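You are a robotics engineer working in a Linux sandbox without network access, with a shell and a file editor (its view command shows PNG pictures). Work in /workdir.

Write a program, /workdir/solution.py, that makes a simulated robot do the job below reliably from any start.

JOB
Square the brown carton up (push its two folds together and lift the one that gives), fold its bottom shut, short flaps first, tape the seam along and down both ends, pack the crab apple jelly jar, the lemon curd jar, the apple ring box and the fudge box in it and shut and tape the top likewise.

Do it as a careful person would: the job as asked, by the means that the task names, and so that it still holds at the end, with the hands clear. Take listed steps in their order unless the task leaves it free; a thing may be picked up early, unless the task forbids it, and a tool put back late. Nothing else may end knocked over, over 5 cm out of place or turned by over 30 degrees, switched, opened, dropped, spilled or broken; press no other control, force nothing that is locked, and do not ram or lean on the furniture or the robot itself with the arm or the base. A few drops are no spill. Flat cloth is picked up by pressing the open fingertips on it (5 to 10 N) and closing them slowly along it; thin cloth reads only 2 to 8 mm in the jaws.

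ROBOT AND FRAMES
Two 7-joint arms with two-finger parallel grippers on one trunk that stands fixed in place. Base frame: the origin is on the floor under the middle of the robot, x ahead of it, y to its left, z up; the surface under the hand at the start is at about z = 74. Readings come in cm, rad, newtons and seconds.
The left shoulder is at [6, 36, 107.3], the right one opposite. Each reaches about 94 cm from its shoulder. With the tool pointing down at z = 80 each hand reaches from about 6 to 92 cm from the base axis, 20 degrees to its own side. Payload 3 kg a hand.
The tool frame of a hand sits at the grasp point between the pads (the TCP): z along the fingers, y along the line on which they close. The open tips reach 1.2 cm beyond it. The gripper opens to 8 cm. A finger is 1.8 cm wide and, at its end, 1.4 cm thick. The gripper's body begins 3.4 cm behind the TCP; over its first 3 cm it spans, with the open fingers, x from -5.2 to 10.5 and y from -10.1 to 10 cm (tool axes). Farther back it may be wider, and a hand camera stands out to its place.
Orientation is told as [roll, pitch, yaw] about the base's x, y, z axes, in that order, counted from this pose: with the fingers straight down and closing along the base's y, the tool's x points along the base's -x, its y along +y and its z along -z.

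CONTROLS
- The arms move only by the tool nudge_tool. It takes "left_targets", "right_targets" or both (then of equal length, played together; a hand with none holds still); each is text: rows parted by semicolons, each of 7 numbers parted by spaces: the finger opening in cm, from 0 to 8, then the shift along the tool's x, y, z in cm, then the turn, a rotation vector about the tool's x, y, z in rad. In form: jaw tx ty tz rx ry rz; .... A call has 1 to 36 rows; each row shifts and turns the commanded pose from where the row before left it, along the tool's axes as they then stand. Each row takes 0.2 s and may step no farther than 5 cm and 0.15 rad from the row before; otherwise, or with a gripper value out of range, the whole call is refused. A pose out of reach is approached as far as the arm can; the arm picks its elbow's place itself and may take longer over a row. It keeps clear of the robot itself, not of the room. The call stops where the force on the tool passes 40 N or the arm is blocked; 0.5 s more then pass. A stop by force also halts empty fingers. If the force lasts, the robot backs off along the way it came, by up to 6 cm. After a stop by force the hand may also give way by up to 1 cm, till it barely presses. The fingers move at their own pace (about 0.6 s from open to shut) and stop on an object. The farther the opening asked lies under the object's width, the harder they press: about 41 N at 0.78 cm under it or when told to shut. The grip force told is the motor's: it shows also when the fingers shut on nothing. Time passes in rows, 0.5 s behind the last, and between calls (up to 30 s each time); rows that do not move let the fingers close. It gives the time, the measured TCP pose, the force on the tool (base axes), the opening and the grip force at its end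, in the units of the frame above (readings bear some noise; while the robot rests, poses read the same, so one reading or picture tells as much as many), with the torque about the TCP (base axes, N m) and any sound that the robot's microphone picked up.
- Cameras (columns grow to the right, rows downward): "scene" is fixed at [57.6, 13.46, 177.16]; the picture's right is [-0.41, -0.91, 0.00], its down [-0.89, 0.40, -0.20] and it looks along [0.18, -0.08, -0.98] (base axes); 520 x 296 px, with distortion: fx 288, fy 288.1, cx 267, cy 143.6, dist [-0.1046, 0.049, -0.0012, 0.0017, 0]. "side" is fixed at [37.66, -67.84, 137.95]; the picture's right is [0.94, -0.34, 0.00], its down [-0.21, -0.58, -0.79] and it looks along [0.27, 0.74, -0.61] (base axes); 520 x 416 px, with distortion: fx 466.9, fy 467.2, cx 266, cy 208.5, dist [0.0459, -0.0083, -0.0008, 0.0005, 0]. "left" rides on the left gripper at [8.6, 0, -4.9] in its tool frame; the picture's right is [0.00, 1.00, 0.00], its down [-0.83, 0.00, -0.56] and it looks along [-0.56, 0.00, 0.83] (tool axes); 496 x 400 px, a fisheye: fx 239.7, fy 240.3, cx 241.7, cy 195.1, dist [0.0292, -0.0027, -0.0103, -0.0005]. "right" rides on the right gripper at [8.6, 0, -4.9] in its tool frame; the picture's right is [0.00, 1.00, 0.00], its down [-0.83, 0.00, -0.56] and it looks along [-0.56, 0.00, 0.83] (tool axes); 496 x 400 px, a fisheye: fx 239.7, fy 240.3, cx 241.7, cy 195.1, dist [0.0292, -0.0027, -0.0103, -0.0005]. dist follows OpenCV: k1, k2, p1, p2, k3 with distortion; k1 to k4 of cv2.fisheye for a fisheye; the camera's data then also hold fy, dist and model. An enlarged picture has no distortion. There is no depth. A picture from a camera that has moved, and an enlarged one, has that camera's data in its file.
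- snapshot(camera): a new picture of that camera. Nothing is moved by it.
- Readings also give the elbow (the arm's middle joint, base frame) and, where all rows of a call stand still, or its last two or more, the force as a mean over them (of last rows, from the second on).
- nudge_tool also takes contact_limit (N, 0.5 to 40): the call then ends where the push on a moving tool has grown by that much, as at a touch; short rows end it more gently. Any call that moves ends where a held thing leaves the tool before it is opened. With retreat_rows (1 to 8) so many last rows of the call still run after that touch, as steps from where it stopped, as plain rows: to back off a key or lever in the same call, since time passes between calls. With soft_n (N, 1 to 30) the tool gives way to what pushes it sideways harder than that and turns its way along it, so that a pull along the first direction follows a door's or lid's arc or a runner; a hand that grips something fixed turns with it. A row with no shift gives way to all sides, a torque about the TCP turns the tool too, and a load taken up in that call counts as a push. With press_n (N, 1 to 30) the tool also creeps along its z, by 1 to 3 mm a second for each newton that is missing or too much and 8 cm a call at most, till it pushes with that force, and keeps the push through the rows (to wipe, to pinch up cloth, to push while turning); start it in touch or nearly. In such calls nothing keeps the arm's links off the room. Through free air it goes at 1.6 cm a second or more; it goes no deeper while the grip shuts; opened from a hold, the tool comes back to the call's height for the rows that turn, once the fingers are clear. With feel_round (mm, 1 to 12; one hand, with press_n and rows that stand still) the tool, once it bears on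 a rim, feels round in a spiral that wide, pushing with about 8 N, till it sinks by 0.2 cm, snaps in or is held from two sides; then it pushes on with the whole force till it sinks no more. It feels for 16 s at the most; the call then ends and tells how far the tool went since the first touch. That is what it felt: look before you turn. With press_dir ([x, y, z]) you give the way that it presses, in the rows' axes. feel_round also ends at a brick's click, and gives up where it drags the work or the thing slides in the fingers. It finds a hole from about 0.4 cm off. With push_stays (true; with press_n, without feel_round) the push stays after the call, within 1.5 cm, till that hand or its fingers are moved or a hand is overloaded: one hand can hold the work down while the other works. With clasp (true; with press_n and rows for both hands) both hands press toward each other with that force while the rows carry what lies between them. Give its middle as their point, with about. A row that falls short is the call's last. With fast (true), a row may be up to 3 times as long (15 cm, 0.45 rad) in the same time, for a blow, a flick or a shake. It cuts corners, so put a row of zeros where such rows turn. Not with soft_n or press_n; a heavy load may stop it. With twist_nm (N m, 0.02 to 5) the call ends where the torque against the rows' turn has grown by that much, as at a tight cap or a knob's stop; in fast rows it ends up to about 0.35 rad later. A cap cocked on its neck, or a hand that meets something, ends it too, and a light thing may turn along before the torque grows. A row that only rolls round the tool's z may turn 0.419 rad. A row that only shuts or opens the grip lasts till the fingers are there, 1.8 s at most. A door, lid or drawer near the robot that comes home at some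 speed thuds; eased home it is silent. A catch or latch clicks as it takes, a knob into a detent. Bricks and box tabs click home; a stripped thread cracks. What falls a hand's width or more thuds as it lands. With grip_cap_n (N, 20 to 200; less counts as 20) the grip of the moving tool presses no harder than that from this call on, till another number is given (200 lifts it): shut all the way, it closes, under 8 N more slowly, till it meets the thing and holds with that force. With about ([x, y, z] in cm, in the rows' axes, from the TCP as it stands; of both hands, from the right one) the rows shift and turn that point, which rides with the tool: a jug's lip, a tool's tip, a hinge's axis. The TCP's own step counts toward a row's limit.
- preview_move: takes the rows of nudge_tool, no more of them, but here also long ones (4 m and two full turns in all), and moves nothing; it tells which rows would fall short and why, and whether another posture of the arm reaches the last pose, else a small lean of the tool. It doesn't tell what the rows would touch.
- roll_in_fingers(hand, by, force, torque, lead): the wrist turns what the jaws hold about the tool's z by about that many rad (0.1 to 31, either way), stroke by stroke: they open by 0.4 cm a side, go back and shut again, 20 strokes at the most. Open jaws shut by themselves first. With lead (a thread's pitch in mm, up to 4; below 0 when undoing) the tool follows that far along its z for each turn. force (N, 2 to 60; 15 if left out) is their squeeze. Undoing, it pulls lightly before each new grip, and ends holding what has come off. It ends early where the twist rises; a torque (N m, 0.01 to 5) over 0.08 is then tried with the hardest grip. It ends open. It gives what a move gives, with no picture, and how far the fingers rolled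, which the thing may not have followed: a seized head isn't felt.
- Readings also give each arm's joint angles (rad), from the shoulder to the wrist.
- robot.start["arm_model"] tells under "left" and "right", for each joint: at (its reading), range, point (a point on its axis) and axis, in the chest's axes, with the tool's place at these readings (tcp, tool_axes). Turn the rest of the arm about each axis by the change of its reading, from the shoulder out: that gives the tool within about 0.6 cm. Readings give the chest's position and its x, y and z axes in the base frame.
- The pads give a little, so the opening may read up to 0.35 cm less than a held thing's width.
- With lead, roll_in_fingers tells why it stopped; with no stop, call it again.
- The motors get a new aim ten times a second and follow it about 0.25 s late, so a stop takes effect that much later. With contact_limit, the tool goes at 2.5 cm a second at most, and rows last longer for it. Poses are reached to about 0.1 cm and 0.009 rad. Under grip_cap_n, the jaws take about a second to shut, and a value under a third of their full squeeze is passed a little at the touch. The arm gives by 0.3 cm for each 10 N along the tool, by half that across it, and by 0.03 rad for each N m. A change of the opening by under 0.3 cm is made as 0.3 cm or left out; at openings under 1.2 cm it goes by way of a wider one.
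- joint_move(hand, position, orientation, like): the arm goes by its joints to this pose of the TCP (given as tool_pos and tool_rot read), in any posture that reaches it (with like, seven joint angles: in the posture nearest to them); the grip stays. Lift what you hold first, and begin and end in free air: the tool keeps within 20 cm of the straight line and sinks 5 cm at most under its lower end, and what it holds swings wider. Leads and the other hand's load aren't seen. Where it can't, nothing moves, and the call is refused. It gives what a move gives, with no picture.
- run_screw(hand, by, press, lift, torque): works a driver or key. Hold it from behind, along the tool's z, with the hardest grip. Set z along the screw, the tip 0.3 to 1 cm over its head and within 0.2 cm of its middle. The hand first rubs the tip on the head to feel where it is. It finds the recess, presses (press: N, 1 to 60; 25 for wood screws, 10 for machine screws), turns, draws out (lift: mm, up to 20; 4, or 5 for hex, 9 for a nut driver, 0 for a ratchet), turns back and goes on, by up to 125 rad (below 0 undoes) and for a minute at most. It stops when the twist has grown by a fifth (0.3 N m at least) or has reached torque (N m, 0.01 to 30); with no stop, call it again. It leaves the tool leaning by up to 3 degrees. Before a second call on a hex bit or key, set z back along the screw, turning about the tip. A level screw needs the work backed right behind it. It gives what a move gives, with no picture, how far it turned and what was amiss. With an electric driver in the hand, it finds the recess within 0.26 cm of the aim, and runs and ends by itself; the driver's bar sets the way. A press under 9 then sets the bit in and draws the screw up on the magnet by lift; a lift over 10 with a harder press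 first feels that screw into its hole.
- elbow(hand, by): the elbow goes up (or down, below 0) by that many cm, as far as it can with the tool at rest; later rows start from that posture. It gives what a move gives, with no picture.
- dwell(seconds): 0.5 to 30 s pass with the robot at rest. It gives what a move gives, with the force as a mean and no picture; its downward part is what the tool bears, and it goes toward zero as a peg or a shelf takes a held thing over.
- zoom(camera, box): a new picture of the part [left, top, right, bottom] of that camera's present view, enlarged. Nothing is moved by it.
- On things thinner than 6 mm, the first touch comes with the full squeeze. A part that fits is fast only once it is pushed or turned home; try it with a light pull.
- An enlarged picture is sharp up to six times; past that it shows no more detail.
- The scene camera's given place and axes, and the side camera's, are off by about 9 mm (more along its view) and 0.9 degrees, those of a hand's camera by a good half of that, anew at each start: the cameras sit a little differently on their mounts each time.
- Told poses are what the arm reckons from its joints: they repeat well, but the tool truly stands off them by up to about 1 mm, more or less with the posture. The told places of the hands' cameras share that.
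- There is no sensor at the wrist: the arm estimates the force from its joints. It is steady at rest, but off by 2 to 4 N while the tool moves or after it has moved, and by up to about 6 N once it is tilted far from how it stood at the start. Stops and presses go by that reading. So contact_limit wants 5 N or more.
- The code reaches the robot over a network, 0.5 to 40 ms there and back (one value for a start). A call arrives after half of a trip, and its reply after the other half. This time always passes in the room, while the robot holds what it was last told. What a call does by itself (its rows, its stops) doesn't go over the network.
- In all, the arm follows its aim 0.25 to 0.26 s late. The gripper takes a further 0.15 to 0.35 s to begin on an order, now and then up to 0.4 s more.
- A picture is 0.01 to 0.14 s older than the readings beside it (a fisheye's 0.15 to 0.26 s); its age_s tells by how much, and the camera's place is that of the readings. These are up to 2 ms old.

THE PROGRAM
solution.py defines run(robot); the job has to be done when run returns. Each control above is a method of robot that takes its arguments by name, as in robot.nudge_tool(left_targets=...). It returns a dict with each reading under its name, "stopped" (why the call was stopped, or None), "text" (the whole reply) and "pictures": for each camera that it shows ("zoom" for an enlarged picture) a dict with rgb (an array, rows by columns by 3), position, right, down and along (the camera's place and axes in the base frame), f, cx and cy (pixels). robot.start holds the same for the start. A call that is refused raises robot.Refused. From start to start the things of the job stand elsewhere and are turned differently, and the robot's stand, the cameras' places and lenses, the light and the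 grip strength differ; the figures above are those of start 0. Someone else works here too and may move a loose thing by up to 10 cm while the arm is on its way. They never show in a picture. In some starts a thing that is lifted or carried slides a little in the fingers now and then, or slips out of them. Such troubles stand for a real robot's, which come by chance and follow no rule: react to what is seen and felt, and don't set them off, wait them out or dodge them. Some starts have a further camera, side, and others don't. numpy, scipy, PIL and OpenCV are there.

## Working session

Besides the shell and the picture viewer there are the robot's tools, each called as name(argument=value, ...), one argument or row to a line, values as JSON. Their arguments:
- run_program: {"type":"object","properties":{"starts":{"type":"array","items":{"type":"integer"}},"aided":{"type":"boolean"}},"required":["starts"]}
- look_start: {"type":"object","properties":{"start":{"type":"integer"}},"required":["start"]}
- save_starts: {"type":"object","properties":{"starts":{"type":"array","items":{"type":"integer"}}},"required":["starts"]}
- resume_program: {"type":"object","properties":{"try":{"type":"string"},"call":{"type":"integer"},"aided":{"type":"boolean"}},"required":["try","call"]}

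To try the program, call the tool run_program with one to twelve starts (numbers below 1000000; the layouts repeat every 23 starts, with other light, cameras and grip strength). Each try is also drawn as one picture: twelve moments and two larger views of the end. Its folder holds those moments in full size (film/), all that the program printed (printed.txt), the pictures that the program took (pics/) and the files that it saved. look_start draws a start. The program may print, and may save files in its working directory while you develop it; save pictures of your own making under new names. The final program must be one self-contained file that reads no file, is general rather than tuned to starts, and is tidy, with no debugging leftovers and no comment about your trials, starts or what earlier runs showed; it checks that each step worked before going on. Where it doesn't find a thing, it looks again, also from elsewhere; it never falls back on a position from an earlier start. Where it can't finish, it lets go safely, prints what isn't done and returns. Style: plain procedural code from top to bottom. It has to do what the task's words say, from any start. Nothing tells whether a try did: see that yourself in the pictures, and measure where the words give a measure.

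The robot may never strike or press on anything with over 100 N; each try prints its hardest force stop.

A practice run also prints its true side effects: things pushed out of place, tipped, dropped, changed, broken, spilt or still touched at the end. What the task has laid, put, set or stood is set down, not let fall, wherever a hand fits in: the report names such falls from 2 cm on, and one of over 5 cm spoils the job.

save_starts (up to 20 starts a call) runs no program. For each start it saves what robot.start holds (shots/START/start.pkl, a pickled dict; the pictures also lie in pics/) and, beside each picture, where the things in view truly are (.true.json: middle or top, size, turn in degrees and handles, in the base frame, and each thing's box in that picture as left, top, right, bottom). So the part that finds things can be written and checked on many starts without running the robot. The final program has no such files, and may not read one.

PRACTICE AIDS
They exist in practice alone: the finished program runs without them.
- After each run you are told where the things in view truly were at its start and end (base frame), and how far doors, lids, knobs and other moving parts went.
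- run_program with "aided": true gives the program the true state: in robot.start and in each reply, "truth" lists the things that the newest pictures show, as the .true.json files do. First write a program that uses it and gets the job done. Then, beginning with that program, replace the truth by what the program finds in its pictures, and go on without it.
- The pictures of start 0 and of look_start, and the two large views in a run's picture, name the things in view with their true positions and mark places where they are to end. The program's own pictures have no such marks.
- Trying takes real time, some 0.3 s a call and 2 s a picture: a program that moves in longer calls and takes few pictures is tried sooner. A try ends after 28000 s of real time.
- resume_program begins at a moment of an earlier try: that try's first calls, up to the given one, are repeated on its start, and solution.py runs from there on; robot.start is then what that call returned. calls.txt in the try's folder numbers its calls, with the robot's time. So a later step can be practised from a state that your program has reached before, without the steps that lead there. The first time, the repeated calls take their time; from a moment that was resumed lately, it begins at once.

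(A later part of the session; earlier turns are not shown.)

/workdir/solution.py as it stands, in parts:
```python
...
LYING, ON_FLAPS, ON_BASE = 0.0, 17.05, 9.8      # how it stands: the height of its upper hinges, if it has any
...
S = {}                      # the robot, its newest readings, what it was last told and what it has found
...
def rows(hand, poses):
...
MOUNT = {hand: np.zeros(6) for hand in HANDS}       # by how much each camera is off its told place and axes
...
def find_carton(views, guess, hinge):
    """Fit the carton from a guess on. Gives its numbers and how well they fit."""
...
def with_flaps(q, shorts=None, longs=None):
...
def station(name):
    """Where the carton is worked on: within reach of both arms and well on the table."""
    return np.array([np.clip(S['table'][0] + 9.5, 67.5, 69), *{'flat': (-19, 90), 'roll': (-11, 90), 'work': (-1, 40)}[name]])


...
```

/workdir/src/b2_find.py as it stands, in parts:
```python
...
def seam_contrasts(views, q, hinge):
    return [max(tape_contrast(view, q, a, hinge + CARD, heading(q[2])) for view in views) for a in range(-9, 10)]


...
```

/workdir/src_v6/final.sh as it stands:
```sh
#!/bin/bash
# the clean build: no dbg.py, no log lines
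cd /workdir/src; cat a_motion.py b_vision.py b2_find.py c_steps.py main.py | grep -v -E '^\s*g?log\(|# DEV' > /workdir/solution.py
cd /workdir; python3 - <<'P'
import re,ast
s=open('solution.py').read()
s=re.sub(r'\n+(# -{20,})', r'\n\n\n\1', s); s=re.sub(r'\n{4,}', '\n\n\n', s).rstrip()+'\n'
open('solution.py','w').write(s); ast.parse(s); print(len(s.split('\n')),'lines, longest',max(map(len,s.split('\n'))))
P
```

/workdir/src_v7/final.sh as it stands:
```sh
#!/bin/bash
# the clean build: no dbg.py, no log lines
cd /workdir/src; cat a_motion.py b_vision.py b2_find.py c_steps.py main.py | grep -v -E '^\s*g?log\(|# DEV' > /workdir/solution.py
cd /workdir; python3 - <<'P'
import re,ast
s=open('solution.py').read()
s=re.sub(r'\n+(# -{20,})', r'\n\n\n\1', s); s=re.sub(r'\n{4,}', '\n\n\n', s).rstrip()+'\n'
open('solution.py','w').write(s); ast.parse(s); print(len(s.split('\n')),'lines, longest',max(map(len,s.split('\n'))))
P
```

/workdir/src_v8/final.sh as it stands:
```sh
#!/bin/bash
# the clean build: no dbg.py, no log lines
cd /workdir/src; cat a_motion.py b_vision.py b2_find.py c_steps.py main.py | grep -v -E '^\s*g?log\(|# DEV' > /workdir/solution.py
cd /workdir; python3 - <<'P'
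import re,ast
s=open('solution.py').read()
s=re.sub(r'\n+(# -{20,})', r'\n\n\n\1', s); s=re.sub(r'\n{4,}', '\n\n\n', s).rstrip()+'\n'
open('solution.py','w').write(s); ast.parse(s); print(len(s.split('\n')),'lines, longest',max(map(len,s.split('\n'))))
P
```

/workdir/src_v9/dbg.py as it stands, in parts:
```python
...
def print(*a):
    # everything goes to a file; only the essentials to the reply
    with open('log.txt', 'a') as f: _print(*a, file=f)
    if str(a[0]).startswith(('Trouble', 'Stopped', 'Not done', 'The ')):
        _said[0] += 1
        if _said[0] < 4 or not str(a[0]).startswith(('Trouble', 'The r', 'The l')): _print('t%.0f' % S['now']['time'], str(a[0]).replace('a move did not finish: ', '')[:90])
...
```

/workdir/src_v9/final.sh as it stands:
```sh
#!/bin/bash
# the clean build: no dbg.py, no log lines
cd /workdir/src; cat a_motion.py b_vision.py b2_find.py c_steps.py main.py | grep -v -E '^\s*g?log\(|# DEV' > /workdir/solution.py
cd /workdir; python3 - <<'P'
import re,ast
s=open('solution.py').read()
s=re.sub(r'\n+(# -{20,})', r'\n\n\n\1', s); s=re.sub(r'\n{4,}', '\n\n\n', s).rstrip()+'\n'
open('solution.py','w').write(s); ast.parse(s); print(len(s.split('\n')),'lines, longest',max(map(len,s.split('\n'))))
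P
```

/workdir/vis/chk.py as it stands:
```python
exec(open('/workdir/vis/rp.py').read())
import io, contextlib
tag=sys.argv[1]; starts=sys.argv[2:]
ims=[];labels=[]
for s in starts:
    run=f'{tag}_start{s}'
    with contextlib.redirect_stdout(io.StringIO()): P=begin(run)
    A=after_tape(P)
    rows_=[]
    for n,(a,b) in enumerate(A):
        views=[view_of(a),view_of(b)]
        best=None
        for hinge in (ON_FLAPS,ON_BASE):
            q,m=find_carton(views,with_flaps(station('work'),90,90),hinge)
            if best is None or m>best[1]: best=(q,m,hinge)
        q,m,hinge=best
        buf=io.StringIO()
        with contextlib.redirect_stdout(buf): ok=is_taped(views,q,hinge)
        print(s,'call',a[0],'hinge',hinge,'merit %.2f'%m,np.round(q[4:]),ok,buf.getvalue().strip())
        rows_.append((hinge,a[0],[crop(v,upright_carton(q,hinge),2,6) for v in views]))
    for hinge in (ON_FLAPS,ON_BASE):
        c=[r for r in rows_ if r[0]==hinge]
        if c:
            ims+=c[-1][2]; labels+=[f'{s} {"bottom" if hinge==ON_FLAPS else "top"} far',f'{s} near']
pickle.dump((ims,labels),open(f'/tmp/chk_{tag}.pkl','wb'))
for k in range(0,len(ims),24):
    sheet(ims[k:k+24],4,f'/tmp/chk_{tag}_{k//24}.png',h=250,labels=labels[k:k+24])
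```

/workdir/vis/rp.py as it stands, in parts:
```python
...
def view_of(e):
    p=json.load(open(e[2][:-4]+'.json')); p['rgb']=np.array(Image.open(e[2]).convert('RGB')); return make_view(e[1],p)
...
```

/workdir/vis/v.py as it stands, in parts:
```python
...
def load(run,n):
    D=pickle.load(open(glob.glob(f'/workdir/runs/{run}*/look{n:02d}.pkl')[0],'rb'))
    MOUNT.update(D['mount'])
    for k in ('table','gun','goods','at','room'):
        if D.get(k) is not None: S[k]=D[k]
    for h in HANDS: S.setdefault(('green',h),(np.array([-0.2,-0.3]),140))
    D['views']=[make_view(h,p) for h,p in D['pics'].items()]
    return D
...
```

```bash
cd /workdir/vis; cat > flip3.py <<'E'
exec(open('/workdir/vis/rp.py').read())
from multiprocessing import Pool
R=pickle.load(open('/tmp/flip.pkl','rb'))
def one(run):
    D=R[run]; MOUNT.update(D['mount']); S['table']=D['table']; S.update(D['state']); rows=[]
    for a,b in D['sel']:
        views=[view_of(a),view_of(b)]
        fits=[find_carton(views,with_flaps(station('roll')),ON_BASE),find_carton(views,with_flaps(station('roll'),90,89),ON_FLAPS)]
        c=[np.median(seam_contrasts(views,q,ON_FLAPS)) for q,m in fits]
        q,m=find_carton(views,with_flaps(fits[1][0],0,0),ON_BASE)
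        rows.append([*c,m,*(abs(q-fits[0][0])[:3]),abs(q[4:]).max()])
    return rows
with Pool(2) as p: A=np.array(sum(p.map(one,list(R)),[]))
up=A[:,1]>0.55
print('shut',up.sum(),A[up,:2].min(0),A[up,:2].max(0)); print('open',(~up).sum(),A[~up].min(0),A[~up].max(0))
E
python3 flip3.py; python3 chk.py 109 1066 1033 1049 264; cd ..; bash src/final.sh; python3 -m pyflakes solution.py 2>&1 | head; cp solution.py solution_v10.py; rm -rf src_v10; cp -r src src_v10
```

```text
shut 30 [0.79 0.79] [0.85 0.85]
open 29 [0.19 0.21 0.48 0.   0.   0.   0.64] [0.34 0.34 0.64 0.14 0.03 1.   3.06]
1066 call 255 hinge 17.05 merit 0.63 [89. 87. 90. 87.] True tape 0.72 [0.21 0.87]
1066 call 515 hinge 9.8 merit 0.68 [90. 88. 90. 89.] True tape 0.75 [0.16 0.77]
1033 call 252 hinge 17.05 merit 0.59 [89. 88. 90. 86.] True tape 0.73 [0.2 0.9]
1033 call 546 hinge 9.8 merit 0.65 [89. 88. 90. 89.] True tape 0.74 [0.18 0.7 ]
1049 call 238 hinge 17.05 merit 0.58 [89. 86. 90. 86.] True tape 0.78 [0.2  0.91]
1049 call 500 hinge 9.8 merit 0.65 [89. 87. 90. 88.] True tape 0.75 [0.2  0.71]
264 call 252 hinge 17.05 merit 0.59 [89. 88. 90. 87.] True tape 0.7 [0.2  0.87]
264 call 606 hinge 9.8 merit 0.59 [90. 89. 90. 90.] True tape 0.73 [0.21 0.81]
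1686 lines, longest 135
python3.13: No module named pyflakes
```

run_program(
  starts=[1093,266,267,268,269,270,271,272,273,274,275,276],
  aided=false,
)

```text
start 1093: the program ran to its end; ended at 1049 s after 461 calls; force stops 0; side effects: none; picture: runs/110_start1093/film.png
truly, at the start (base frame, cm): brown carton middle [67.4, 3.3, 74.2], turned -83.0 degrees; crab apple jelly jar middle [75.8, 23.5, 77.1], turned 23.0 degrees; brown carton inside top [63.2, 2.8, 81.8], turned -83.0 degrees; lemon curd jar middle [65.5, -27.2, 77.1], turned -123.0 degrees; apple ring box middle [87.3, 23.4, 77.0], turned -167.0 degrees; fudge box middle [75.0, -30.3, 76.0], turned -118.0 degrees; brown carton back bottom flap middle [60.7, -12.7, 75.1], turned to 0.0 degrees (shut 90.0, open 0.0); brown carton back wall middle [69.3, -11.6, 75.1], turned to 178.0 degrees (shut 90.0, open 0.0); brown carton back top flap middle [77.9, -10.5, 75.1], turned to 0.0 degrees (shut 90.0, open 0.0); brown carton left bottom flap middle [58.8, 5.2, 74.8], turned to 0.0 degrees (shut 90.0, open 0.0); brown carton left wall middle [67.0, 6.3, 74.8], turned to 2.0 degrees (shut 90.0, open 0.0); brown carton front bottom flap middle [58.8, 2.2, 74.2], turned to 0.0 degrees (shut 90.0, open 0.0); brown carton left top flap middle [75.2, 7.3, 74.8], turned to 0.0 degrees (shut 90.0, open 0.0); brown carton front top flap middle [76.0, 4.4, 74.2], turned to 0.0 degrees (shut 90.0, open 0.0)
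truly, at the end (base frame, cm): brown carton middle [73.1, -6.5, 79.0], turned -141.0 degrees; crab apple jelly jar middle [66.4, -7.1, 77.8], turned 9.0 degrees; brown carton inside top [68.2, -0.6, 74.8], turned -141.0 degrees; apple ring box middle [73.1, -0.1, 77.7], turned 129.0 degrees; fudge box middle [61.9, -1.5, 76.7], turned -51.0 degrees; brown carton right top flap middle [62.5, -5.0, 83.4], turned to 89.7 degrees (shut 90.0, open 0.0); brown carton right wall middle [59.7, -7.5, 79.0], turned to 87.5 degrees (shut 90.0, open 0.0); brown carton back top flap middle [65.3, 2.0, 83.8], turned to 89.9 degrees (shut 90.0, open 0.0); brown carton back wall middle [62.8, 5.0, 79.0], turned to 92.5 degrees (shut 90.0, open 0.0); brown carton front top flap middle [70.6, -3.6, 83.8], turned to 90.0 degrees (shut 90.0, open 0.0); brown carton left top flap middle [73.4, 3.5, 83.4], turned to 89.7 degrees (shut 90.0, open 0.0); brown carton left wall middle [76.2, 6.0, 79.0], turned to 87.5 degrees (shut 90.0, open 0.0); red tape gun middle [82.6, 38.8, 76.9], turned -3.0 degrees; brown carton back bottom flap middle [65.3, 2.0, 74.2], turned to 90.0 degrees (shut 90.0, open 0.0); brown carton front bottom flap middle [70.6, -3.6, 74.2], turned to 90.0 degrees (shut 90.0, open 0.0); brown carton left bottom flap middle [73.4, 3.5, 74.5], turned to 89.7 degrees (shut 90.0, open 0.0)
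truly, parts that move: brown carton back bottom flap turns from 90 (shut) to 0 (open) degrees: 0 at the start, -1.5 to 90.3 on the way, 90 at the end; brown carton back wall turns from 90 (shut) to 0 (open) degrees: 178 at the start, 45 to 178 on the way, 92.5 at the end; brown carton back top flap turns from 90 (shut) to 0 (open) degrees: 0 at the start, -126.6 to 90.3 on the way, 89.9 at the end; brown carton left bottom flap turns from 90 (shut) to 0 (open) degrees: 0 at the start, 0 to 112.7 on the way, 89.7 at the end; brown carton left wall turns from 90 (shut) to 0 (open) degrees: 2 at the start, 2 to 135 on the way, 87.5 at the end; brown carton front bottom flap turns from 90 (shut) to 0 (open) degrees: 0 at the start, -0.6 to 90.3 on the way, 90 at the end; brown carton left top flap turns from 90 (shut) to 0 (open) degrees: 0 at the start, -125.8 to 103.3 on the way, 89.7 at the end; brown carton front top flap turns from 90 (shut) to 0 (open) degrees: 0 at the start, -124.9 to 90.3 on the way, 90 at the end
The carton is packed and taped.

start 266: the program ran to its end; ended at 1053 s after 466 calls; force stops 0; side effects: none; picture: runs/110_start266/film.png
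truly, at the start (base frame, cm): brown carton middle [73.0, 17.5, 74.2], turned -90.0 degrees; crab apple jelly jar middle [83.2, 37.4, 77.1], turned 87.0 degrees; brown carton inside top [68.8, 17.5, 81.8], turned -90.0 degrees; lemon curd jar middle [64.6, -24.9, 77.1], turned 71.0 degrees; apple ring box middle [65.7, 35.6, 77.0], turned -43.0 degrees; fudge box middle [79.5, -18.8, 76.0], turned 10.0 degrees; brown carton right bottom flap middle [64.8, -0.5, 74.4], turned to -0.0 degrees (shut 90.0, open 0.0); brown carton back bottom flap middle [64.4, 2.5, 75.1], turned to 0.0 degrees (shut 90.0, open 0.0); brown carton left bottom flap middle [64.8, 20.5, 74.8], turned to 0.0 degrees (shut 90.0, open 0.0); brown carton front bottom flap middle [64.4, 17.5, 74.2], turned to 0.0 degrees (shut 90.0, open 0.0); brown carton right wall middle [73.0, -0.6, 74.4], turned to 2.0 degrees (shut 90.0, open 0.0); brown carton back wall middle [73.0, 2.5, 75.1], turned to 178.0 degrees (shut 90.0, open 0.0); red tape gun middle [72.9, 48.8, 76.9], turned 0.0 degrees; brown carton left wall middle [73.0, 20.5, 74.8], turned to 2.0 degrees (shut 90.0, open 0.0); brown carton right top flap middle [81.2, -0.5, 74.4], turned to -0.0 degrees (shut 90.0, open 0.0); brown carton back top flap middle [81.6, 2.5, 75.1], turned to 0.0 degrees (shut 90.0, open 0.0)
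truly, at the end (base frame, cm): brown carton middle [73.1, -6.5, 79.0], turned -141.0 degrees; crab apple jelly jar middle [66.7, -7.0, 77.8], turned 43.0 degrees; brown carton inside top [68.2, -0.6, 74.8], turned -141.0 degrees; lemon curd jar middle [69.1, 5.4, 77.8], turned -177.0 degrees; apple ring box middle [73.2, 0.1, 77.7], turned -51.0 degrees; fudge box middle [62.2, -1.7, 76.7], turned 130.0 degrees; brown carton right top flap middle [62.6, -5.0, 83.4], turned to 89.7 degrees (shut 90.0, open 0.0); brown carton right wall middle [59.7, -7.6, 79.0], turned to 87.5 degrees (shut 90.0, open 0.0); brown carton back top flap middle [65.3, 2.0, 83.8], turned to 89.9 degrees (shut 90.0, open 0.0); brown carton back wall middle [62.9, 4.9, 79.0], turned to 92.5 degrees (shut 90.0, open 0.0); brown carton front top flap middle [70.7, -3.6, 83.8], turned to 90.0 degrees (shut 90.0, open 0.0); brown carton left top flap middle [73.4, 3.4, 83.4], turned to 89.7 degrees (shut 90.0, open 0.0); red tape gun middle [72.8, 49.1, 76.9], turned 2.0 degrees; brown carton right bottom flap middle [62.6, -5.0, 74.5], turned to 89.7 degrees (shut 90.0, open 0.0); brown carton left wall middle [76.2, 6.0, 79.0], turned to 87.5 degrees (shut 90.0, open 0.0); brown carton back bottom flap middle [65.3, 2.0, 74.2], turned to 90.0 degrees (shut 90.0, open 0.0)
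truly, parts that move: brown carton right bottom flap turns from 90 (shut) to 0 (open) degrees: -0 at the start, -0 to 115.4 on the way, 89.7 at the end; brown carton back bottom flap turns from 90 (shut) to 0 (open) degrees: 0 at the start, -2.2 to 90.3 on the way, 90 at the end; brown carton left bottom flap turns from 90 (shut) to 0 (open) degrees: 0 at the start, 0 to 112.8 on the way, 89.7 at the end; brown carton front bottom flap turns from 90 (shut) to 0 (open) degrees: 0 at the start, -2.8 to 90.3 on the way, 90 at the end; brown carton right wall turns from 90 (shut) to 0 (open) degrees: 2 at the start, 2 to 135 on the way, 87.5 at the end; brown carton back wall turns from 90 (shut) to 0 (open) degrees: 178 at the start, 45 to 178 on the way, 92.5 at the end; brown carton left wall turns from 90 (shut) to 0 (open) degrees: 2 at the start, 2 to 135 on the way, 87.5 at the end; brown carton right top flap turns from 90 (shut) to 0 (open) degrees: -0 at the start, -124.1 to 103.7 on the way, 89.7 at the end
The carton is packed and taped.

start 267: the program ran to its end; ended at 1112 s after 496 calls; force stops 0; side effects: none; picture: runs/110_start267/film.png
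truly, at the start (base frame, cm): brown carton middle [68.2, 9.7, 74.2], turned -92.0 degrees; crab apple jelly jar middle [61.6, 25.5, 77.1], turned -126.0 degrees; brown carton inside top [64.0, 9.8, 81.8], turned -92.0 degrees; lemon curd jar middle [62.1, -27.3, 77.1], turned 160.0 degrees; apple ring box middle [74.7, 27.7, 77.0], turned 25.0 degrees; fudge box middle [73.3, -29.7, 76.0], turned 82.0 degrees; brown carton left bottom flap middle [60.1, 13.0, 74.8], turned to 0.0 degrees (shut 90.0, open 0.0); brown carton left wall middle [68.3, 12.7, 74.8], turned to 2.0 degrees (shut 90.0, open 0.0); brown carton front bottom flap middle [59.6, 10.0, 74.2], turned to 0.0 degrees (shut 90.0, open 0.0); brown carton left top flap middle [76.5, 12.4, 74.8], turned to 0.0 degrees (shut 90.0, open 0.0); red tape gun middle [75.4, 42.8, 76.9], turned -12.0 degrees; brown carton right wall middle [67.5, -8.3, 74.4], turned to 2.0 degrees (shut 90.0, open 0.0); brown carton back wall middle [67.6, -5.3, 75.1], turned to 178.0 degrees (shut 90.0, open 0.0); brown carton right bottom flap middle [59.3, -8.0, 74.4], turned to -0.0 degrees (shut 90.0, open 0.0); brown carton front top flap middle [76.8, 9.4, 74.2], turned to 0.0 degrees (shut 90.0, open 0.0); brown carton right top flap middle [75.8, -8.6, 74.4], turned to -0.0 degrees (shut 90.0, open 0.0)
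truly, at the end (base frame, cm): brown carton middle [74.0, -6.3, 79.0], turned -139.0 degrees; crab apple jelly jar middle [67.7, -7.1, 77.8], turned -148.0 degrees; brown carton inside top [68.9, -0.5, 74.8], turned -139.0 degrees; lemon curd jar middle [69.3, 5.2, 77.8], turned -92.0 degrees; apple ring box middle [73.6, 0.4, 76.7], turned -50.0 degrees; fudge box middle [63.3, -2.0, 76.7], turned 131.0 degrees; brown carton right top flap middle [63.4, -5.1, 83.4], turned to 89.9 degrees (shut 90.0, open 0.0); brown carton right wall middle [60.6, -7.8, 79.0], turned to 87.5 degrees (shut 90.0, open 0.0); brown carton back top flap middle [65.9, 2.0, 83.8], turned to 90.2 degrees (shut 90.0, open 0.0); brown carton back wall middle [63.3, 4.8, 79.0], turned to 92.5 degrees (shut 90.0, open 0.0); brown carton front top flap middle [71.4, -3.4, 83.8], turned to 90.2 degrees (shut 90.0, open 0.0); brown carton left top flap middle [73.9, 3.7, 83.4], turned to 89.9 degrees (shut 90.0, open 0.0); red tape gun middle [76.1, 42.9, 76.9], turned -10.0 degrees; brown carton left wall middle [76.7, 6.3, 79.0], turned to 87.5 degrees (shut 90.0, open 0.0); brown carton back bottom flap middle [65.9, 2.0, 74.2], turned to 90.0 degrees (shut 90.0, open 0.0); brown carton front bottom flap middle [71.4, -3.4, 74.2], turned to 90.0 degrees (shut 90.0, open 0.0)
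truly, parts that move: brown carton left bottom flap turns from 90 (shut) to 0 (open) degrees: 0 at the start, 0 to 113.9 on the way, 89.7 at the end; brown carton left wall turns from 90 (shut) to 0 (open) degrees: 2 at the start, 2 to 135 on the way, 87.5 at the end; brown carton front bottom flap turns from 90 (shut) to 0 (open) degrees: 0 at the start, -1.2 to 90.3 on the way, 90 at the end; brown carton left top flap turns from 90 (shut) to 0 (open) degrees: 0 at the start, -124.2 to 104.2 on the way, 89.9 at the end; brown carton right wall turns from 90 (shut) to 0 (open) degrees: 2 at the start, 2 to 135 on the way, 87.5 at the end; brown carton back wall turns from 90 (shut) to 0 (open) degrees: 178 at the start, 45 to 178 on the way, 92.5 at the end; brown carton right bottom flap turns from 90 (shut) to 0 (open) degrees: -0 at the start, -0 to 119.5 on the way, 89.7 at the end; brown carton front top flap turns from 90 (shut) to 0 (open) degrees: 0 at the start, -124.5 to 90.3 on the way, 90.2 at the end
Trouble: a move did not finish: stopped in row 4 (left hand): the held thing left the tool; the commanded pose is now the measured one
The carton is packed and taped.

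start 268: the program ran to its end; ended at 1122 s after 518 calls; force stops 0; side effects: none; picture: runs/110_start268/film.png
truly, at the start (base frame, cm): brown carton middle [67.4, 5.2, 74.2], turned -89.0 degrees; crab apple jelly jar middle [67.2, 23.6, 77.1], turned 135.0 degrees; brown carton inside top [63.2, 5.1, 81.8], turned -89.0 degrees; lemon curd jar middle [65.3, -22.9, 77.1], turned 74.0 degrees; apple ring box middle [80.9, 26.3, 77.0], turned 2.0 degrees; fudge box middle [68.0, -36.1, 76.0], turned -109.0 degrees; brown carton left bottom flap middle [59.1, 8.0, 74.8], turned to 0.0 degrees (shut 90.0, open 0.0); brown carton left wall middle [67.4, 8.2, 74.8], turned to 2.0 degrees (shut 90.0, open 0.0); brown carton front bottom flap middle [58.8, 5.0, 74.2], turned to 0.0 degrees (shut 90.0, open 0.0); red tape gun middle [71.1, 41.5, 76.9], turned -9.0 degrees; brown carton back bottom flap middle [59.1, -10.0, 75.1], turned to 0.0 degrees (shut 90.0, open 0.0); brown carton left top flap middle [75.6, 8.3, 74.8], turned to 0.0 degrees (shut 90.0, open 0.0); brown carton front top flap middle [76.0, 5.3, 74.2], turned to 0.0 degrees (shut 90.0, open 0.0); brown carton back wall middle [67.7, -9.8, 75.1], turned to 178.0 degrees (shut 90.0, open 0.0); brown carton back top flap middle [76.3, -9.7, 75.1], turned to 0.0 degrees (shut 90.0, open 0.0)
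truly, at the end (base frame, cm): brown carton middle [74.0, -6.1, 79.0], turned -138.0 degrees; crab apple jelly jar middle [67.5, -6.8, 77.8], turned 120.0 degrees; brown carton inside top [68.9, -0.3, 74.8], turned -138.0 degrees; lemon curd jar middle [69.2, 5.6, 77.8], turned -174.0 degrees; apple ring box middle [74.0, 0.6, 77.7], turned -49.0 degrees; fudge box middle [63.2, -1.7, 76.7], turned -49.0 degrees; brown carton right top flap middle [63.4, -5.0, 83.4], turned to 89.9 degrees (shut 90.0, open 0.0); brown carton right wall middle [60.7, -7.6, 79.0], turned to 87.5 degrees (shut 90.0, open 0.0); red tape gun middle [70.7, 41.7, 76.9], turned -7.0 degrees; brown carton back top flap middle [65.9, 2.1, 83.8], turned to 90.2 degrees (shut 90.0, open 0.0); brown carton back wall middle [63.3, 5.0, 79.0], turned to 92.5 degrees (shut 90.0, open 0.0); brown carton front top flap middle [71.5, -3.2, 83.8], turned to 90.2 degrees (shut 90.0, open 0.0); brown carton left top flap middle [73.9, 3.9, 83.4], turned to 89.9 degrees (shut 90.0, open 0.0); brown carton left wall middle [76.7, 6.6, 79.0], turned to 87.5 degrees (shut 90.0, open 0.0); brown carton back bottom flap middle [65.9, 2.1, 74.2], turned to 90.0 degrees (shut 90.0, open 0.0); brown carton front bottom flap middle [71.5, -3.2, 74.2], turned to 90.0 degrees (shut 90.0, open 0.0)
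truly, parts that move: brown carton left bottom flap turns from 90 (shut) to 0 (open) degrees: 0 at the start, 0 to 113.4 on the way, 89.7 at the end; brown carton left wall turns from 90 (shut) to 0 (open) degrees: 2 at the start, 2 to 135 on the way, 87.5 at the end; brown carton front bottom flap turns from 90 (shut) to 0 (open) degrees: 0 at the start, -0.9 to 90.3 on the way, 90 at the end; brown carton back bottom flap turns from 90 (shut) to 0 (open) degrees: 0 at the start, -1.5 to 90.3 on the way, 90 at the end; brown carton left top flap turns from 90 (shut) to 0 (open) degrees: 0 at the start, -124.3 to 103.6 on the way, 89.9 at the end; brown carton front top flap turns from 90 (shut) to 0 (open) degrees: 0 at the start, -124.5 to 90.3 on the way, 90.2 at the end; brown carton back wall turns from 90 (shut) to 0 (open) degrees: 178 at the start, 45 to 178 on the way, 92.5 at the end; brown carton back top flap turns from 90 (shut) to 0 (open) degrees: 0 at the start, -125.7 to 90.3 on the way, 90.2 at the end
Trouble: a move did not finish: stopped in row 6 (right hand): the held thing left the tool; the commanded pose is now the measured one
The carton is packed and taped.

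start 269: the program ran to its end; ended at 1050 s after 465 calls; force stops 0; side effects: none; picture: runs/110_start269/film.png
truly, at the start (base frame, cm): crab apple jelly jar middle [57.6, 35.2, 77.1], turned -92.0 degrees; brown carton inside top [68.8, 18.7, 81.8], turned -109.0 degrees; lemon curd jar middle [61.9, -27.1, 77.1], turned 164.0 degrees; apple ring box middle [81.4, 39.5, 77.0], turned 0.0 degrees; fudge box middle [65.3, -13.3, 76.0], turned 13.0 degrees; brown carton back bottom flap middle [59.7, 6.0, 75.1], turned to 0.0 degrees (shut 90.0, open 0.0); brown carton right wall middle [66.9, 0.3, 74.4], turned to 2.0 degrees (shut 90.0, open 0.0); brown carton back wall middle [67.9, 3.2, 75.1], turned to 178.0 degrees (shut 90.0, open 0.0); brown carton right top flap middle [74.7, -2.4, 74.4], turned to -0.0 degrees (shut 90.0, open 0.0); brown carton back top flap middle [76.0, 0.3, 75.1], turned to 0.0 degrees (shut 90.0, open 0.0); brown carton left bottom flap middle [66.0, 22.9, 74.8], turned to 0.0 degrees (shut 90.0, open 0.0); brown carton front bottom flap middle [64.6, 20.1, 74.2], turned to 0.0 degrees (shut 90.0, open 0.0)
truly, at the end (base frame, cm): brown carton middle [73.7, -5.9, 79.0], turned -138.0 degrees; crab apple jelly jar middle [67.3, -6.8, 77.8], turned -119.0 degrees; brown carton inside top [68.6, -0.2, 74.8], turned -138.0 degrees; lemon curd jar middle [69.0, 5.9, 77.8], turned -79.0 degrees; apple ring box middle [73.6, 0.6, 77.7], turned -48.0 degrees; fudge box middle [62.6, -1.6, 76.7], turned 131.0 degrees; brown carton right top flap middle [63.2, -4.9, 83.4], turned to 89.7 degrees (shut 90.0, open 0.0); brown carton right wall middle [60.4, -7.5, 79.0], turned to 87.5 degrees (shut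 90.0, open 0.0); brown carton back top flap middle [65.6, 2.2, 83.8], turned to 89.9 degrees (shut 90.0, open 0.0); brown carton back wall middle [63.0, 5.1, 79.0], turned to 92.5 degrees (shut 90.0, open 0.0); brown carton front top flap middle [71.2, -3.1, 83.8], turned to 90.0 degrees (shut 90.0, open 0.0); brown carton left top flap middle [73.6, 4.0, 83.4], turned to 89.7 degrees (shut 90.0, open 0.0); brown carton left wall middle [76.4, 6.7, 79.0], turned to 87.5 degrees (shut 90.0, open 0.0); brown carton back bottom flap middle [65.6, 2.2, 74.2], turned to 90.0 degrees (shut 90.0, open 0.0); brown carton front bottom flap middle [71.2, -3.1, 74.2], turned to 90.0 degrees (shut 90.0, open 0.0); brown carton left bottom flap middle [73.6, 4.0, 74.5], turned to 89.7 degrees (shut 90.0, open 0.0)
truly, parts that move: brown carton back bottom flap turns from 90 (shut) to 0 (open) degrees: 0 at the start, -1.3 to 90.3 on the way, 90 at the end; brown carton right wall turns from 90 (shut) to 0 (open) degrees: 2 at the start, 2 to 135 on the way, 87.5 at the end; brown carton back wall turns from 90 (shut) to 0 (open) degrees: 178 at the start, 45 to 178 on the way, 92.5 at the end; brown carton right top flap turns from 90 (shut) to 0 (open) degrees: -0 at the start, -125.2 to 104.6 on the way, 89.7 at the end; brown carton back top flap turns from 90 (shut) to 0 (open) degrees: 0 at the start, -125.6 to 90.3 on the way, 89.9 at the end; brown carton left bottom flap turns from 90 (shut) to 0 (open) degrees: 0 at the start, 0 to 113 on the way, 89.7 at the end; brown carton front bottom flap turns from 90 (shut) to 0 (open) degrees: 0 at the start, -0.7 to 90.3 on the way, 90 at the end; brown carton left wall turns from 90 (shut) to 0 (open) degrees: 2 at the start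, 2 to 135 on the way, 87.5 at the end
The carton is packed and taped.

start 270: the program ran to its end; ended at 1098 s after 481 calls; force stops 0; side effects: none; picture: runs/110_start270/film.png
truly, at the start (base frame, cm): brown carton middle [73.6, -3.2, 74.2], turned -78.0 degrees; crab apple jelly jar middle [84.1, 19.3, 77.1], turned 17.0 degrees; brown carton inside top [69.5, -4.1, 81.8], turned -78.0 degrees; lemon curd jar middle [74.6, -34.7, 77.1], turned -68.0 degrees; apple ring box middle [74.2, 24.0, 77.0], turned 2.0 degrees; fudge box middle [91.4, -31.1, 76.0], turned -41.0 degrees; brown carton right bottom flap middle [69.4, -22.5, 74.4], turned to -0.0 degrees (shut 90.0, open 0.0); brown carton back bottom flap middle [68.4, -19.6, 75.1], turned to 0.0 degrees (shut 90.0, open 0.0); red tape gun middle [80.0, 37.2, 76.9], turned -3.0 degrees; brown carton right wall middle [77.5, -20.8, 74.4], turned to 2.0 degrees (shut 90.0, open 0.0); brown carton back wall middle [76.8, -17.8, 75.1], turned to 178.0 degrees (shut 90.0, open 0.0); brown carton front bottom flap middle [65.2, -5.0, 74.2], turned to 0.0 degrees (shut 90.0, open 0.0); brown carton right top flap middle [85.5, -19.0, 74.4], turned to -0.0 degrees (shut 90.0, open 0.0); brown carton left wall middle [73.0, -0.2, 74.8], turned to 2.0 degrees (shut 90.0, open 0.0); brown carton left bottom flap middle [64.9, -2.0, 74.8], turned to 0.0 degrees (shut 90.0, open 0.0); brown carton back top flap middle [85.3, -15.9, 75.1], turned to 0.0 degrees (shut 90.0, open 0.0)
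truly, at the end (base frame, cm): brown carton middle [73.9, -6.0, 79.0], turned -138.0 degrees; crab apple jelly jar middle [67.5, -6.9, 77.8], turned 7.0 degrees; brown carton inside top [68.8, -0.2, 74.8], turned -138.0 degrees; lemon curd jar middle [69.1, 5.7, 77.8], turned 54.0 degrees; apple ring box middle [73.9, 0.5, 77.7], turned -48.0 degrees; fudge box middle [62.7, -1.7, 76.7], turned 131.0 degrees; brown carton right top flap middle [63.3, -4.9, 83.4], turned to 89.7 degrees (shut 90.0, open 0.0); brown carton right wall middle [60.5, -7.5, 79.0], turned to 87.5 degrees (shut 90.0, open 0.0); brown carton back top flap middle [65.7, 2.2, 83.8], turned to 89.9 degrees (shut 90.0, open 0.0); brown carton back wall middle [63.2, 5.1, 79.0], turned to 92.5 degrees (shut 90.0, open 0.0); brown carton front top flap middle [71.3, -3.1, 83.8], turned to 90.0 degrees (shut 90.0, open 0.0); brown carton left top flap middle [73.7, 4.0, 83.4], turned to 89.7 degrees (shut 90.0, open 0.0); red tape gun middle [80.9, 37.6, 76.9], turned -1.0 degrees; brown carton right bottom flap middle [63.3, -4.9, 74.5], turned to 89.7 degrees (shut 90.0, open 0.0); brown carton left wall middle [76.5, 6.7, 79.0], turned to 87.5 degrees (shut 90.0, open 0.0); brown carton back bottom flap middle [65.7, 2.2, 74.2], turned to 90.0 degrees (shut 90.0, open 0.0)
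truly, parts that move: brown carton right bottom flap turns from 90 (shut) to 0 (open) degrees: -0 at the start, -0 to 116.7 on the way, 89.7 at the end; brown carton back bottom flap turns from 90 (shut) to 0 (open) degrees: 0 at the start, -1.5 to 90.3 on the way, 90 at the end; brown carton right wall turns from 90 (shut) to 0 (open) degrees: 2 at the start, 2 to 135 on the way, 87.5 at the end; brown carton back wall turns from 90 (shut) to 0 (open) degrees: 178 at the start, 45 to 178 on the way, 92.5 at the end; brown carton front bottom flap turns from 90 (shut) to 0 (open) degrees: 0 at the start, -1.6 to 90.3 on the way, 90 at the end; brown carton right top flap turns from 90 (shut) to 0 (open) degrees: -0 at the start, -125 to 104.5 on the way, 89.7 at the end; brown carton left wall turns from 90 (shut) to 0 (open) degrees: 2 at the start, 2 to 135 on the way, 87.5 at the end; brown carton left bottom flap turns from 90 (shut) to 0 (open) degrees: 0 at the start, 0 to 113.5 on the way, 89.7 at the end
The carton is packed and taped.

start 271: the program ran to its end; ended at 1057 s after 479 calls; force stops 0; side effects: none; picture: runs/110_start271/film.png
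truly, at the start (base frame, cm): brown carton middle [73.7, 0.3, 74.2], turned -86.0 degrees; crab apple jelly jar middle [63.0, 21.3, 77.1], turned -60.0 degrees; brown carton inside top [69.5, 0.0, 81.8], turned -86.0 degrees; lemon curd jar middle [59.1, -30.0, 77.1], turned 22.0 degrees; apple ring box middle [74.6, 18.6, 77.0], turned 43.0 degrees; fudge box middle [71.5, -30.1, 76.0], turned 120.0 degrees; brown carton right bottom flap middle [66.6, -18.2, 74.4], turned to -0.0 degrees (shut 90.0, open 0.0); brown carton back bottom flap middle [66.1, -15.2, 75.1], turned to 0.0 degrees (shut 90.0, open 0.0); brown carton right wall middle [74.9, -17.7, 74.4], turned to 2.0 degrees (shut 90.0, open 0.0); brown carton back wall middle [74.7, -14.6, 75.1], turned to 178.0 degrees (shut 90.0, open 0.0); red tape gun middle [77.8, 38.0, 76.9], turned -15.0 degrees; brown carton left bottom flap middle [65.3, 2.8, 74.8], turned to 0.0 degrees (shut 90.0, open 0.0); brown carton right top flap middle [83.1, -17.1, 74.4], turned to -0.0 degrees (shut 90.0, open 0.0); brown carton back top flap middle [83.3, -14.1, 75.1], turned to 0.0 degrees (shut 90.0, open 0.0)
truly, at the end (base frame, cm): brown carton middle [72.7, -6.5, 79.0], turned -141.0 degrees; crab apple jelly jar middle [66.2, -6.9, 77.8], turned -70.0 degrees; brown carton inside top [67.9, -0.5, 74.8], turned -141.0 degrees; lemon curd jar middle [68.7, 5.4, 77.8], turned 140.0 degrees; apple ring box middle [73.0, 0.2, 77.7], turned -51.0 degrees; fudge box middle [61.7, -1.6, 76.7], turned -51.0 degrees; brown carton right top flap middle [62.2, -5.0, 83.4], turned to 89.7 degrees (shut 90.0, open 0.0); brown carton right wall middle [59.4, -7.5, 79.0], turned to 87.5 degrees (shut 90.0, open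 0.0); brown carton back top flap middle [64.9, 2.1, 83.8], turned to 89.9 degrees (shut 90.0, open 0.0); brown carton back wall middle [62.5, 5.0, 79.0], turned to 92.5 degrees (shut 90.0, open 0.0); brown carton front top flap middle [70.3, -3.5, 83.8], turned to 90.0 degrees (shut 90.0, open 0.0); brown carton left top flap middle [73.0, 3.5, 83.4], turned to 89.7 degrees (shut 90.0, open 0.0); red tape gun middle [78.6, 37.6, 76.9], turned -12.0 degrees; brown carton right bottom flap middle [62.2, -5.0, 74.5], turned to 89.7 degrees (shut 90.0, open 0.0); brown carton left wall middle [75.9, 6.1, 79.0], turned to 87.5 degrees (shut 90.0, open 0.0); brown carton back bottom flap middle [64.9, 2.1, 74.2], turned to 90.0 degrees (shut 90.0, open 0.0)
truly, parts that move: brown carton right bottom flap turns from 90 (shut) to 0 (open) degrees: -0 at the start, -0 to 116.9 on the way, 89.7 at the end; brown carton back bottom flap turns from 90 (shut) to 0 (open) degrees: 0 at the start, -1.5 to 90.3 on the way, 90 at the end; brown carton right wall turns from 90 (shut) to 0 (open) degrees: 2 at the start, 2 to 135 on the way, 87.5 at the end; brown carton back wall turns from 90 (shut) to 0 (open) degrees: 178 at the start, 45 to 178 on the way, 92.5 at the end; brown carton left bottom flap turns from 90 (shut) to 0 (open) degrees: 0 at the start, 0 to 113.6 on the way, 89.7 at the end; brown carton right top flap turns from 90 (shut) to 0 (open) degrees: -0 at the start, -125.7 to 104.8 on the way, 89.7 at the end; brown carton back top flap turns from 90 (shut) to 0 (open) degrees: 0 at the start, -128 to 90.3 on the way, 89.9 at the end; brown carton left wall turns from 90 (shut) to 0 (open) degrees: 2 at the start, 2 to 135 on the way, 87.5 at the end
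The carton is packed and taped.

start 272: the program ran to its end; ended at 1086 s after 495 calls; force stops 0; side effects: none; picture: runs/110_start272/film.png
truly, at the start (base frame, cm): crab apple jelly jar middle [56.5, 19.7, 77.1], turned 68.0 degrees; brown carton inside top [68.8, 7.5, 81.8], turned -90.0 degrees; lemon curd jar middle [60.6, -26.9, 77.1], turned -67.0 degrees; apple ring box middle [79.4, 26.6, 77.0], turned -119.0 degrees; fudge box middle [72.1, -30.3, 76.0], turned -144.0 degrees; brown carton left bottom flap middle [64.8, 10.5, 74.8], turned to 0.0 degrees (shut 90.0, open 0.0); brown carton right bottom flap middle [64.8, -10.5, 74.4], turned to -0.0 degrees (shut 90.0, open 0.0); brown carton front bottom flap middle [64.4, 7.5, 74.2], turned to 0.0 degrees (shut 90.0, open 0.0); brown carton back bottom flap middle [64.4, -7.5, 75.1], turned to 0.0 degrees (shut 90.0, open 0.0); brown carton right wall middle [73.0, -10.5, 74.4], turned to 2.0 degrees (shut 90.0, open 0.0); brown carton back wall middle [73.0, -7.5, 75.1], turned to 178.0 degrees (shut 90.0, open 0.0); red tape gun middle [72.9, 38.8, 76.9], turned 0.0 degrees; brown carton left wall middle [73.0, 10.5, 74.8], turned to 2.0 degrees (shut 90.0, open 0.0); brown carton right top flap middle [81.2, -10.5, 74.4], turned to -0.0 degrees (shut 90.0, open 0.0); brown carton back top flap middle [81.6, -7.5, 75.1], turned to 0.0 degrees (shut 90.0, open 0.0); brown carton left top flap middle [81.2, 10.5, 74.8], turned to 0.0 degrees (shut 90.0, open 0.0)
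truly, at the end (base frame, cm): brown carton middle [72.9, -6.9, 79.0], turned -141.0 degrees; crab apple jelly jar middle [66.4, -7.3, 77.8], turned 50.0 degrees; brown carton inside top [68.1, -0.9, 74.8], turned -141.0 degrees; lemon curd jar middle [69.0, 4.9, 77.8], turned 46.0 degrees; apple ring box middle [73.0, -0.3, 77.7], turned 128.0 degrees; fudge box middle [61.9, -2.0, 76.7], turned -52.0 degrees; brown carton right top flap middle [62.4, -5.2, 83.4], turned to 89.7 degrees (shut 90.0, open 0.0); brown carton right wall middle [59.5, -7.7, 79.0], turned to 87.4 degrees (shut 90.0, open 0.0); red tape gun middle [73.9, 38.9, 76.9], turned 2.0 degrees; brown carton back top flap middle [65.2, 1.7, 83.8], turned to 89.9 degrees (shut 90.0, open 0.0); brown carton front top flap middle [70.5, -3.9, 83.8], turned to 90.0 degrees (shut 90.0, open 0.0); brown carton back wall middle [62.8, 4.7, 79.0], turned to 92.6 degrees (shut 90.0, open 0.0); brown carton left top flap middle [73.3, 3.1, 83.4], turned to 89.7 degrees (shut 90.0, open 0.0); brown carton right bottom flap middle [62.4, -5.2, 74.5], turned to 89.7 degrees (shut 90.0, open 0.0); brown carton left wall middle [76.2, 5.6, 79.0], turned to 87.4 degrees (shut 90.0, open 0.0); brown carton back bottom flap middle [65.2, 1.7, 74.2], turned to 90.0 degrees (shut 90.0, open 0.0)
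truly, parts that move: brown carton left bottom flap turns from 90 (shut) to 0 (open) degrees: 0 at the start, 0 to 113.9 on the way, 89.7 at the end; brown carton right bottom flap turns from 90 (shut) to 0 (open) degrees: -0 at the start, -0 to 115.9 on the way, 89.7 at the end; brown carton front bottom flap turns from 90 (shut) to 0 (open) degrees: 0 at the start, -3 to 90.3 on the way, 90 at the end; brown carton back bottom flap turns from 90 (shut) to 0 (open) degrees: 0 at the start, -1.5 to 90.3 on the way, 90 at the end; brown carton right wall turns from 90 (shut) to 0 (open) degrees: 2 at the start, 2 to 135 on the way, 87.4 at the end; brown carton back wall turns from 90 (shut) to 0 (open) degrees: 178 at the start, 45 to 178 on the way, 92.6 at the end; brown carton left wall turns from 90 (shut) to 0 (open) degrees: 2 at the start, 2 to 135 on the way, 87.4 at the end; brown carton right top flap turns from 90 (shut) to 0 (open) degrees: -0 at the start, -125.8 to 102.7 on the way, 89.7 at the end
Trouble: the crab apple jelly jar is not between the fingers
The carton is packed and taped.

start 273: the program ran to its end; ended at 1111 s after 508 calls; force stops 0; side effects: none; picture: runs/110_start273/film.png
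truly, at the start (base frame, cm): brown carton middle [64.9, 7.7, 74.2], turned -92.0 degrees; crab apple jelly jar middle [60.5, 26.0, 77.1], turned -101.0 degrees; brown carton inside top [60.6, 7.8, 81.8], turned -92.0 degrees; lemon curd jar middle [68.3, -21.2, 77.1], turned 118.0 degrees; apple ring box middle [81.8, 26.7, 77.0], turned -143.0 degrees; fudge box middle [79.1, -28.1, 76.0], turned -11.0 degrees; brown carton right wall middle [64.4, -10.3, 74.4], turned to 2.0 degrees (shut 90.0, open 0.0); brown carton back wall middle [64.5, -7.3, 75.1], turned to 178.0 degrees (shut 90.0, open 0.0); brown carton right bottom flap middle [56.1, -10.1, 74.4], turned to -0.0 degrees (shut 90.0, open 0.0); brown carton back bottom flap middle [55.8, -7.1, 75.1], turned to 0.0 degrees (shut 90.0, open 0.0); brown carton back top flap middle [73.1, -7.5, 75.1], turned to 0.0 degrees (shut 90.0, open 0.0); brown carton left bottom flap middle [56.7, 10.9, 74.8], turned to 0.0 degrees (shut 90.0, open 0.0); brown carton left wall middle [64.9, 10.7, 74.8], turned to 2.0 degrees (shut 90.0, open 0.0); brown carton front bottom flap middle [56.2, 7.9, 74.2], turned to 0.0 degrees (shut 90.0, open 0.0); brown carton left top flap middle [73.2, 10.5, 74.8], turned to 0.0 degrees (shut 90.0, open 0.0); brown carton front top flap middle [73.5, 7.5, 74.2], turned to 0.0 degrees (shut 90.0, open 0.0)
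truly, at the end (base frame, cm): brown carton middle [73.1, -6.6, 79.0], turned -141.0 degrees; crab apple jelly jar middle [66.8, -7.1, 77.8], turned -101.0 degrees; brown carton inside top [68.2, -0.6, 74.8], turned -141.0 degrees; lemon curd jar middle [68.9, 5.5, 77.8], turned -132.0 degrees; apple ring box middle [73.4, 0.0, 77.7], turned 129.0 degrees; fudge box middle [62.0, -1.7, 76.7], turned 129.0 degrees; brown carton right top flap middle [62.5, -5.1, 83.4], turned to 89.9 degrees (shut 90.0, open 0.0); brown carton right wall middle [59.7, -7.6, 79.0], turned to 87.5 degrees (shut 90.0, open 0.0); brown carton back top flap middle [65.2, 1.9, 83.8], turned to 90.1 degrees (shut 90.0, open 0.0); brown carton front top flap middle [70.6, -3.6, 83.8], turned to 90.2 degrees (shut 90.0, open 0.0); brown carton back wall middle [62.8, 4.9, 79.0], turned to 92.5 degrees (shut 90.0, open 0.0); brown carton left top flap middle [73.3, 3.4, 83.4], turned to 89.9 degrees (shut 90.0, open 0.0); brown carton right bottom flap middle [62.5, -5.1, 74.5], turned to 89.7 degrees (shut 90.0, open 0.0); brown carton left wall middle [76.2, 5.9, 79.0], turned to 87.5 degrees (shut 90.0, open 0.0); red tape gun middle [83.2, 41.9, 76.9], turned -1.0 degrees; brown carton back bottom flap middle [65.2, 1.9, 74.2], turned to 90.0 degrees (shut 90.0, open 0.0)
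truly, parts that move: brown carton right wall turns from 90 (shut) to 0 (open) degrees: 2 at the start, 2 to 135 on the way, 87.5 at the end; brown carton back wall turns from 90 (shut) to 0 (open) degrees: 178 at the start, 45 to 178 on the way, 92.5 at the end; brown carton right bottom flap turns from 90 (shut) to 0 (open) degrees: -0 at the start, -0 to 116.3 on the way, 89.7 at the end; brown carton back bottom flap turns from 90 (shut) to 0 (open) degrees: 0 at the start, -1.5 to 90.3 on the way, 90 at the end; brown carton back top flap turns from 90 (shut) to 0 (open) degrees: 0 at the start, -124.6 to 90.3 on the way, 90.1 at the end; brown carton left bottom flap turns from 90 (shut) to 0 (open) degrees: 0 at the start, 0 to 113 on the way, 89.7 at the end; brown carton left wall turns from 90 (shut) to 0 (open) degrees: 2 at the start, 2 to 135 on the way, 87.5 at the end; brown carton front bottom flap turns from 90 (shut) to 0 (open) degrees: 0 at the start, -0.8 to 90.3 on the way, 90 at the end
Trouble: the apple ring box is not between the fingers
The carton is packed and taped.

start 274: the program ran to its end; ended at 1394 s after 663 calls; force stops 0; side effects: none; picture: runs/110_start274/film.png
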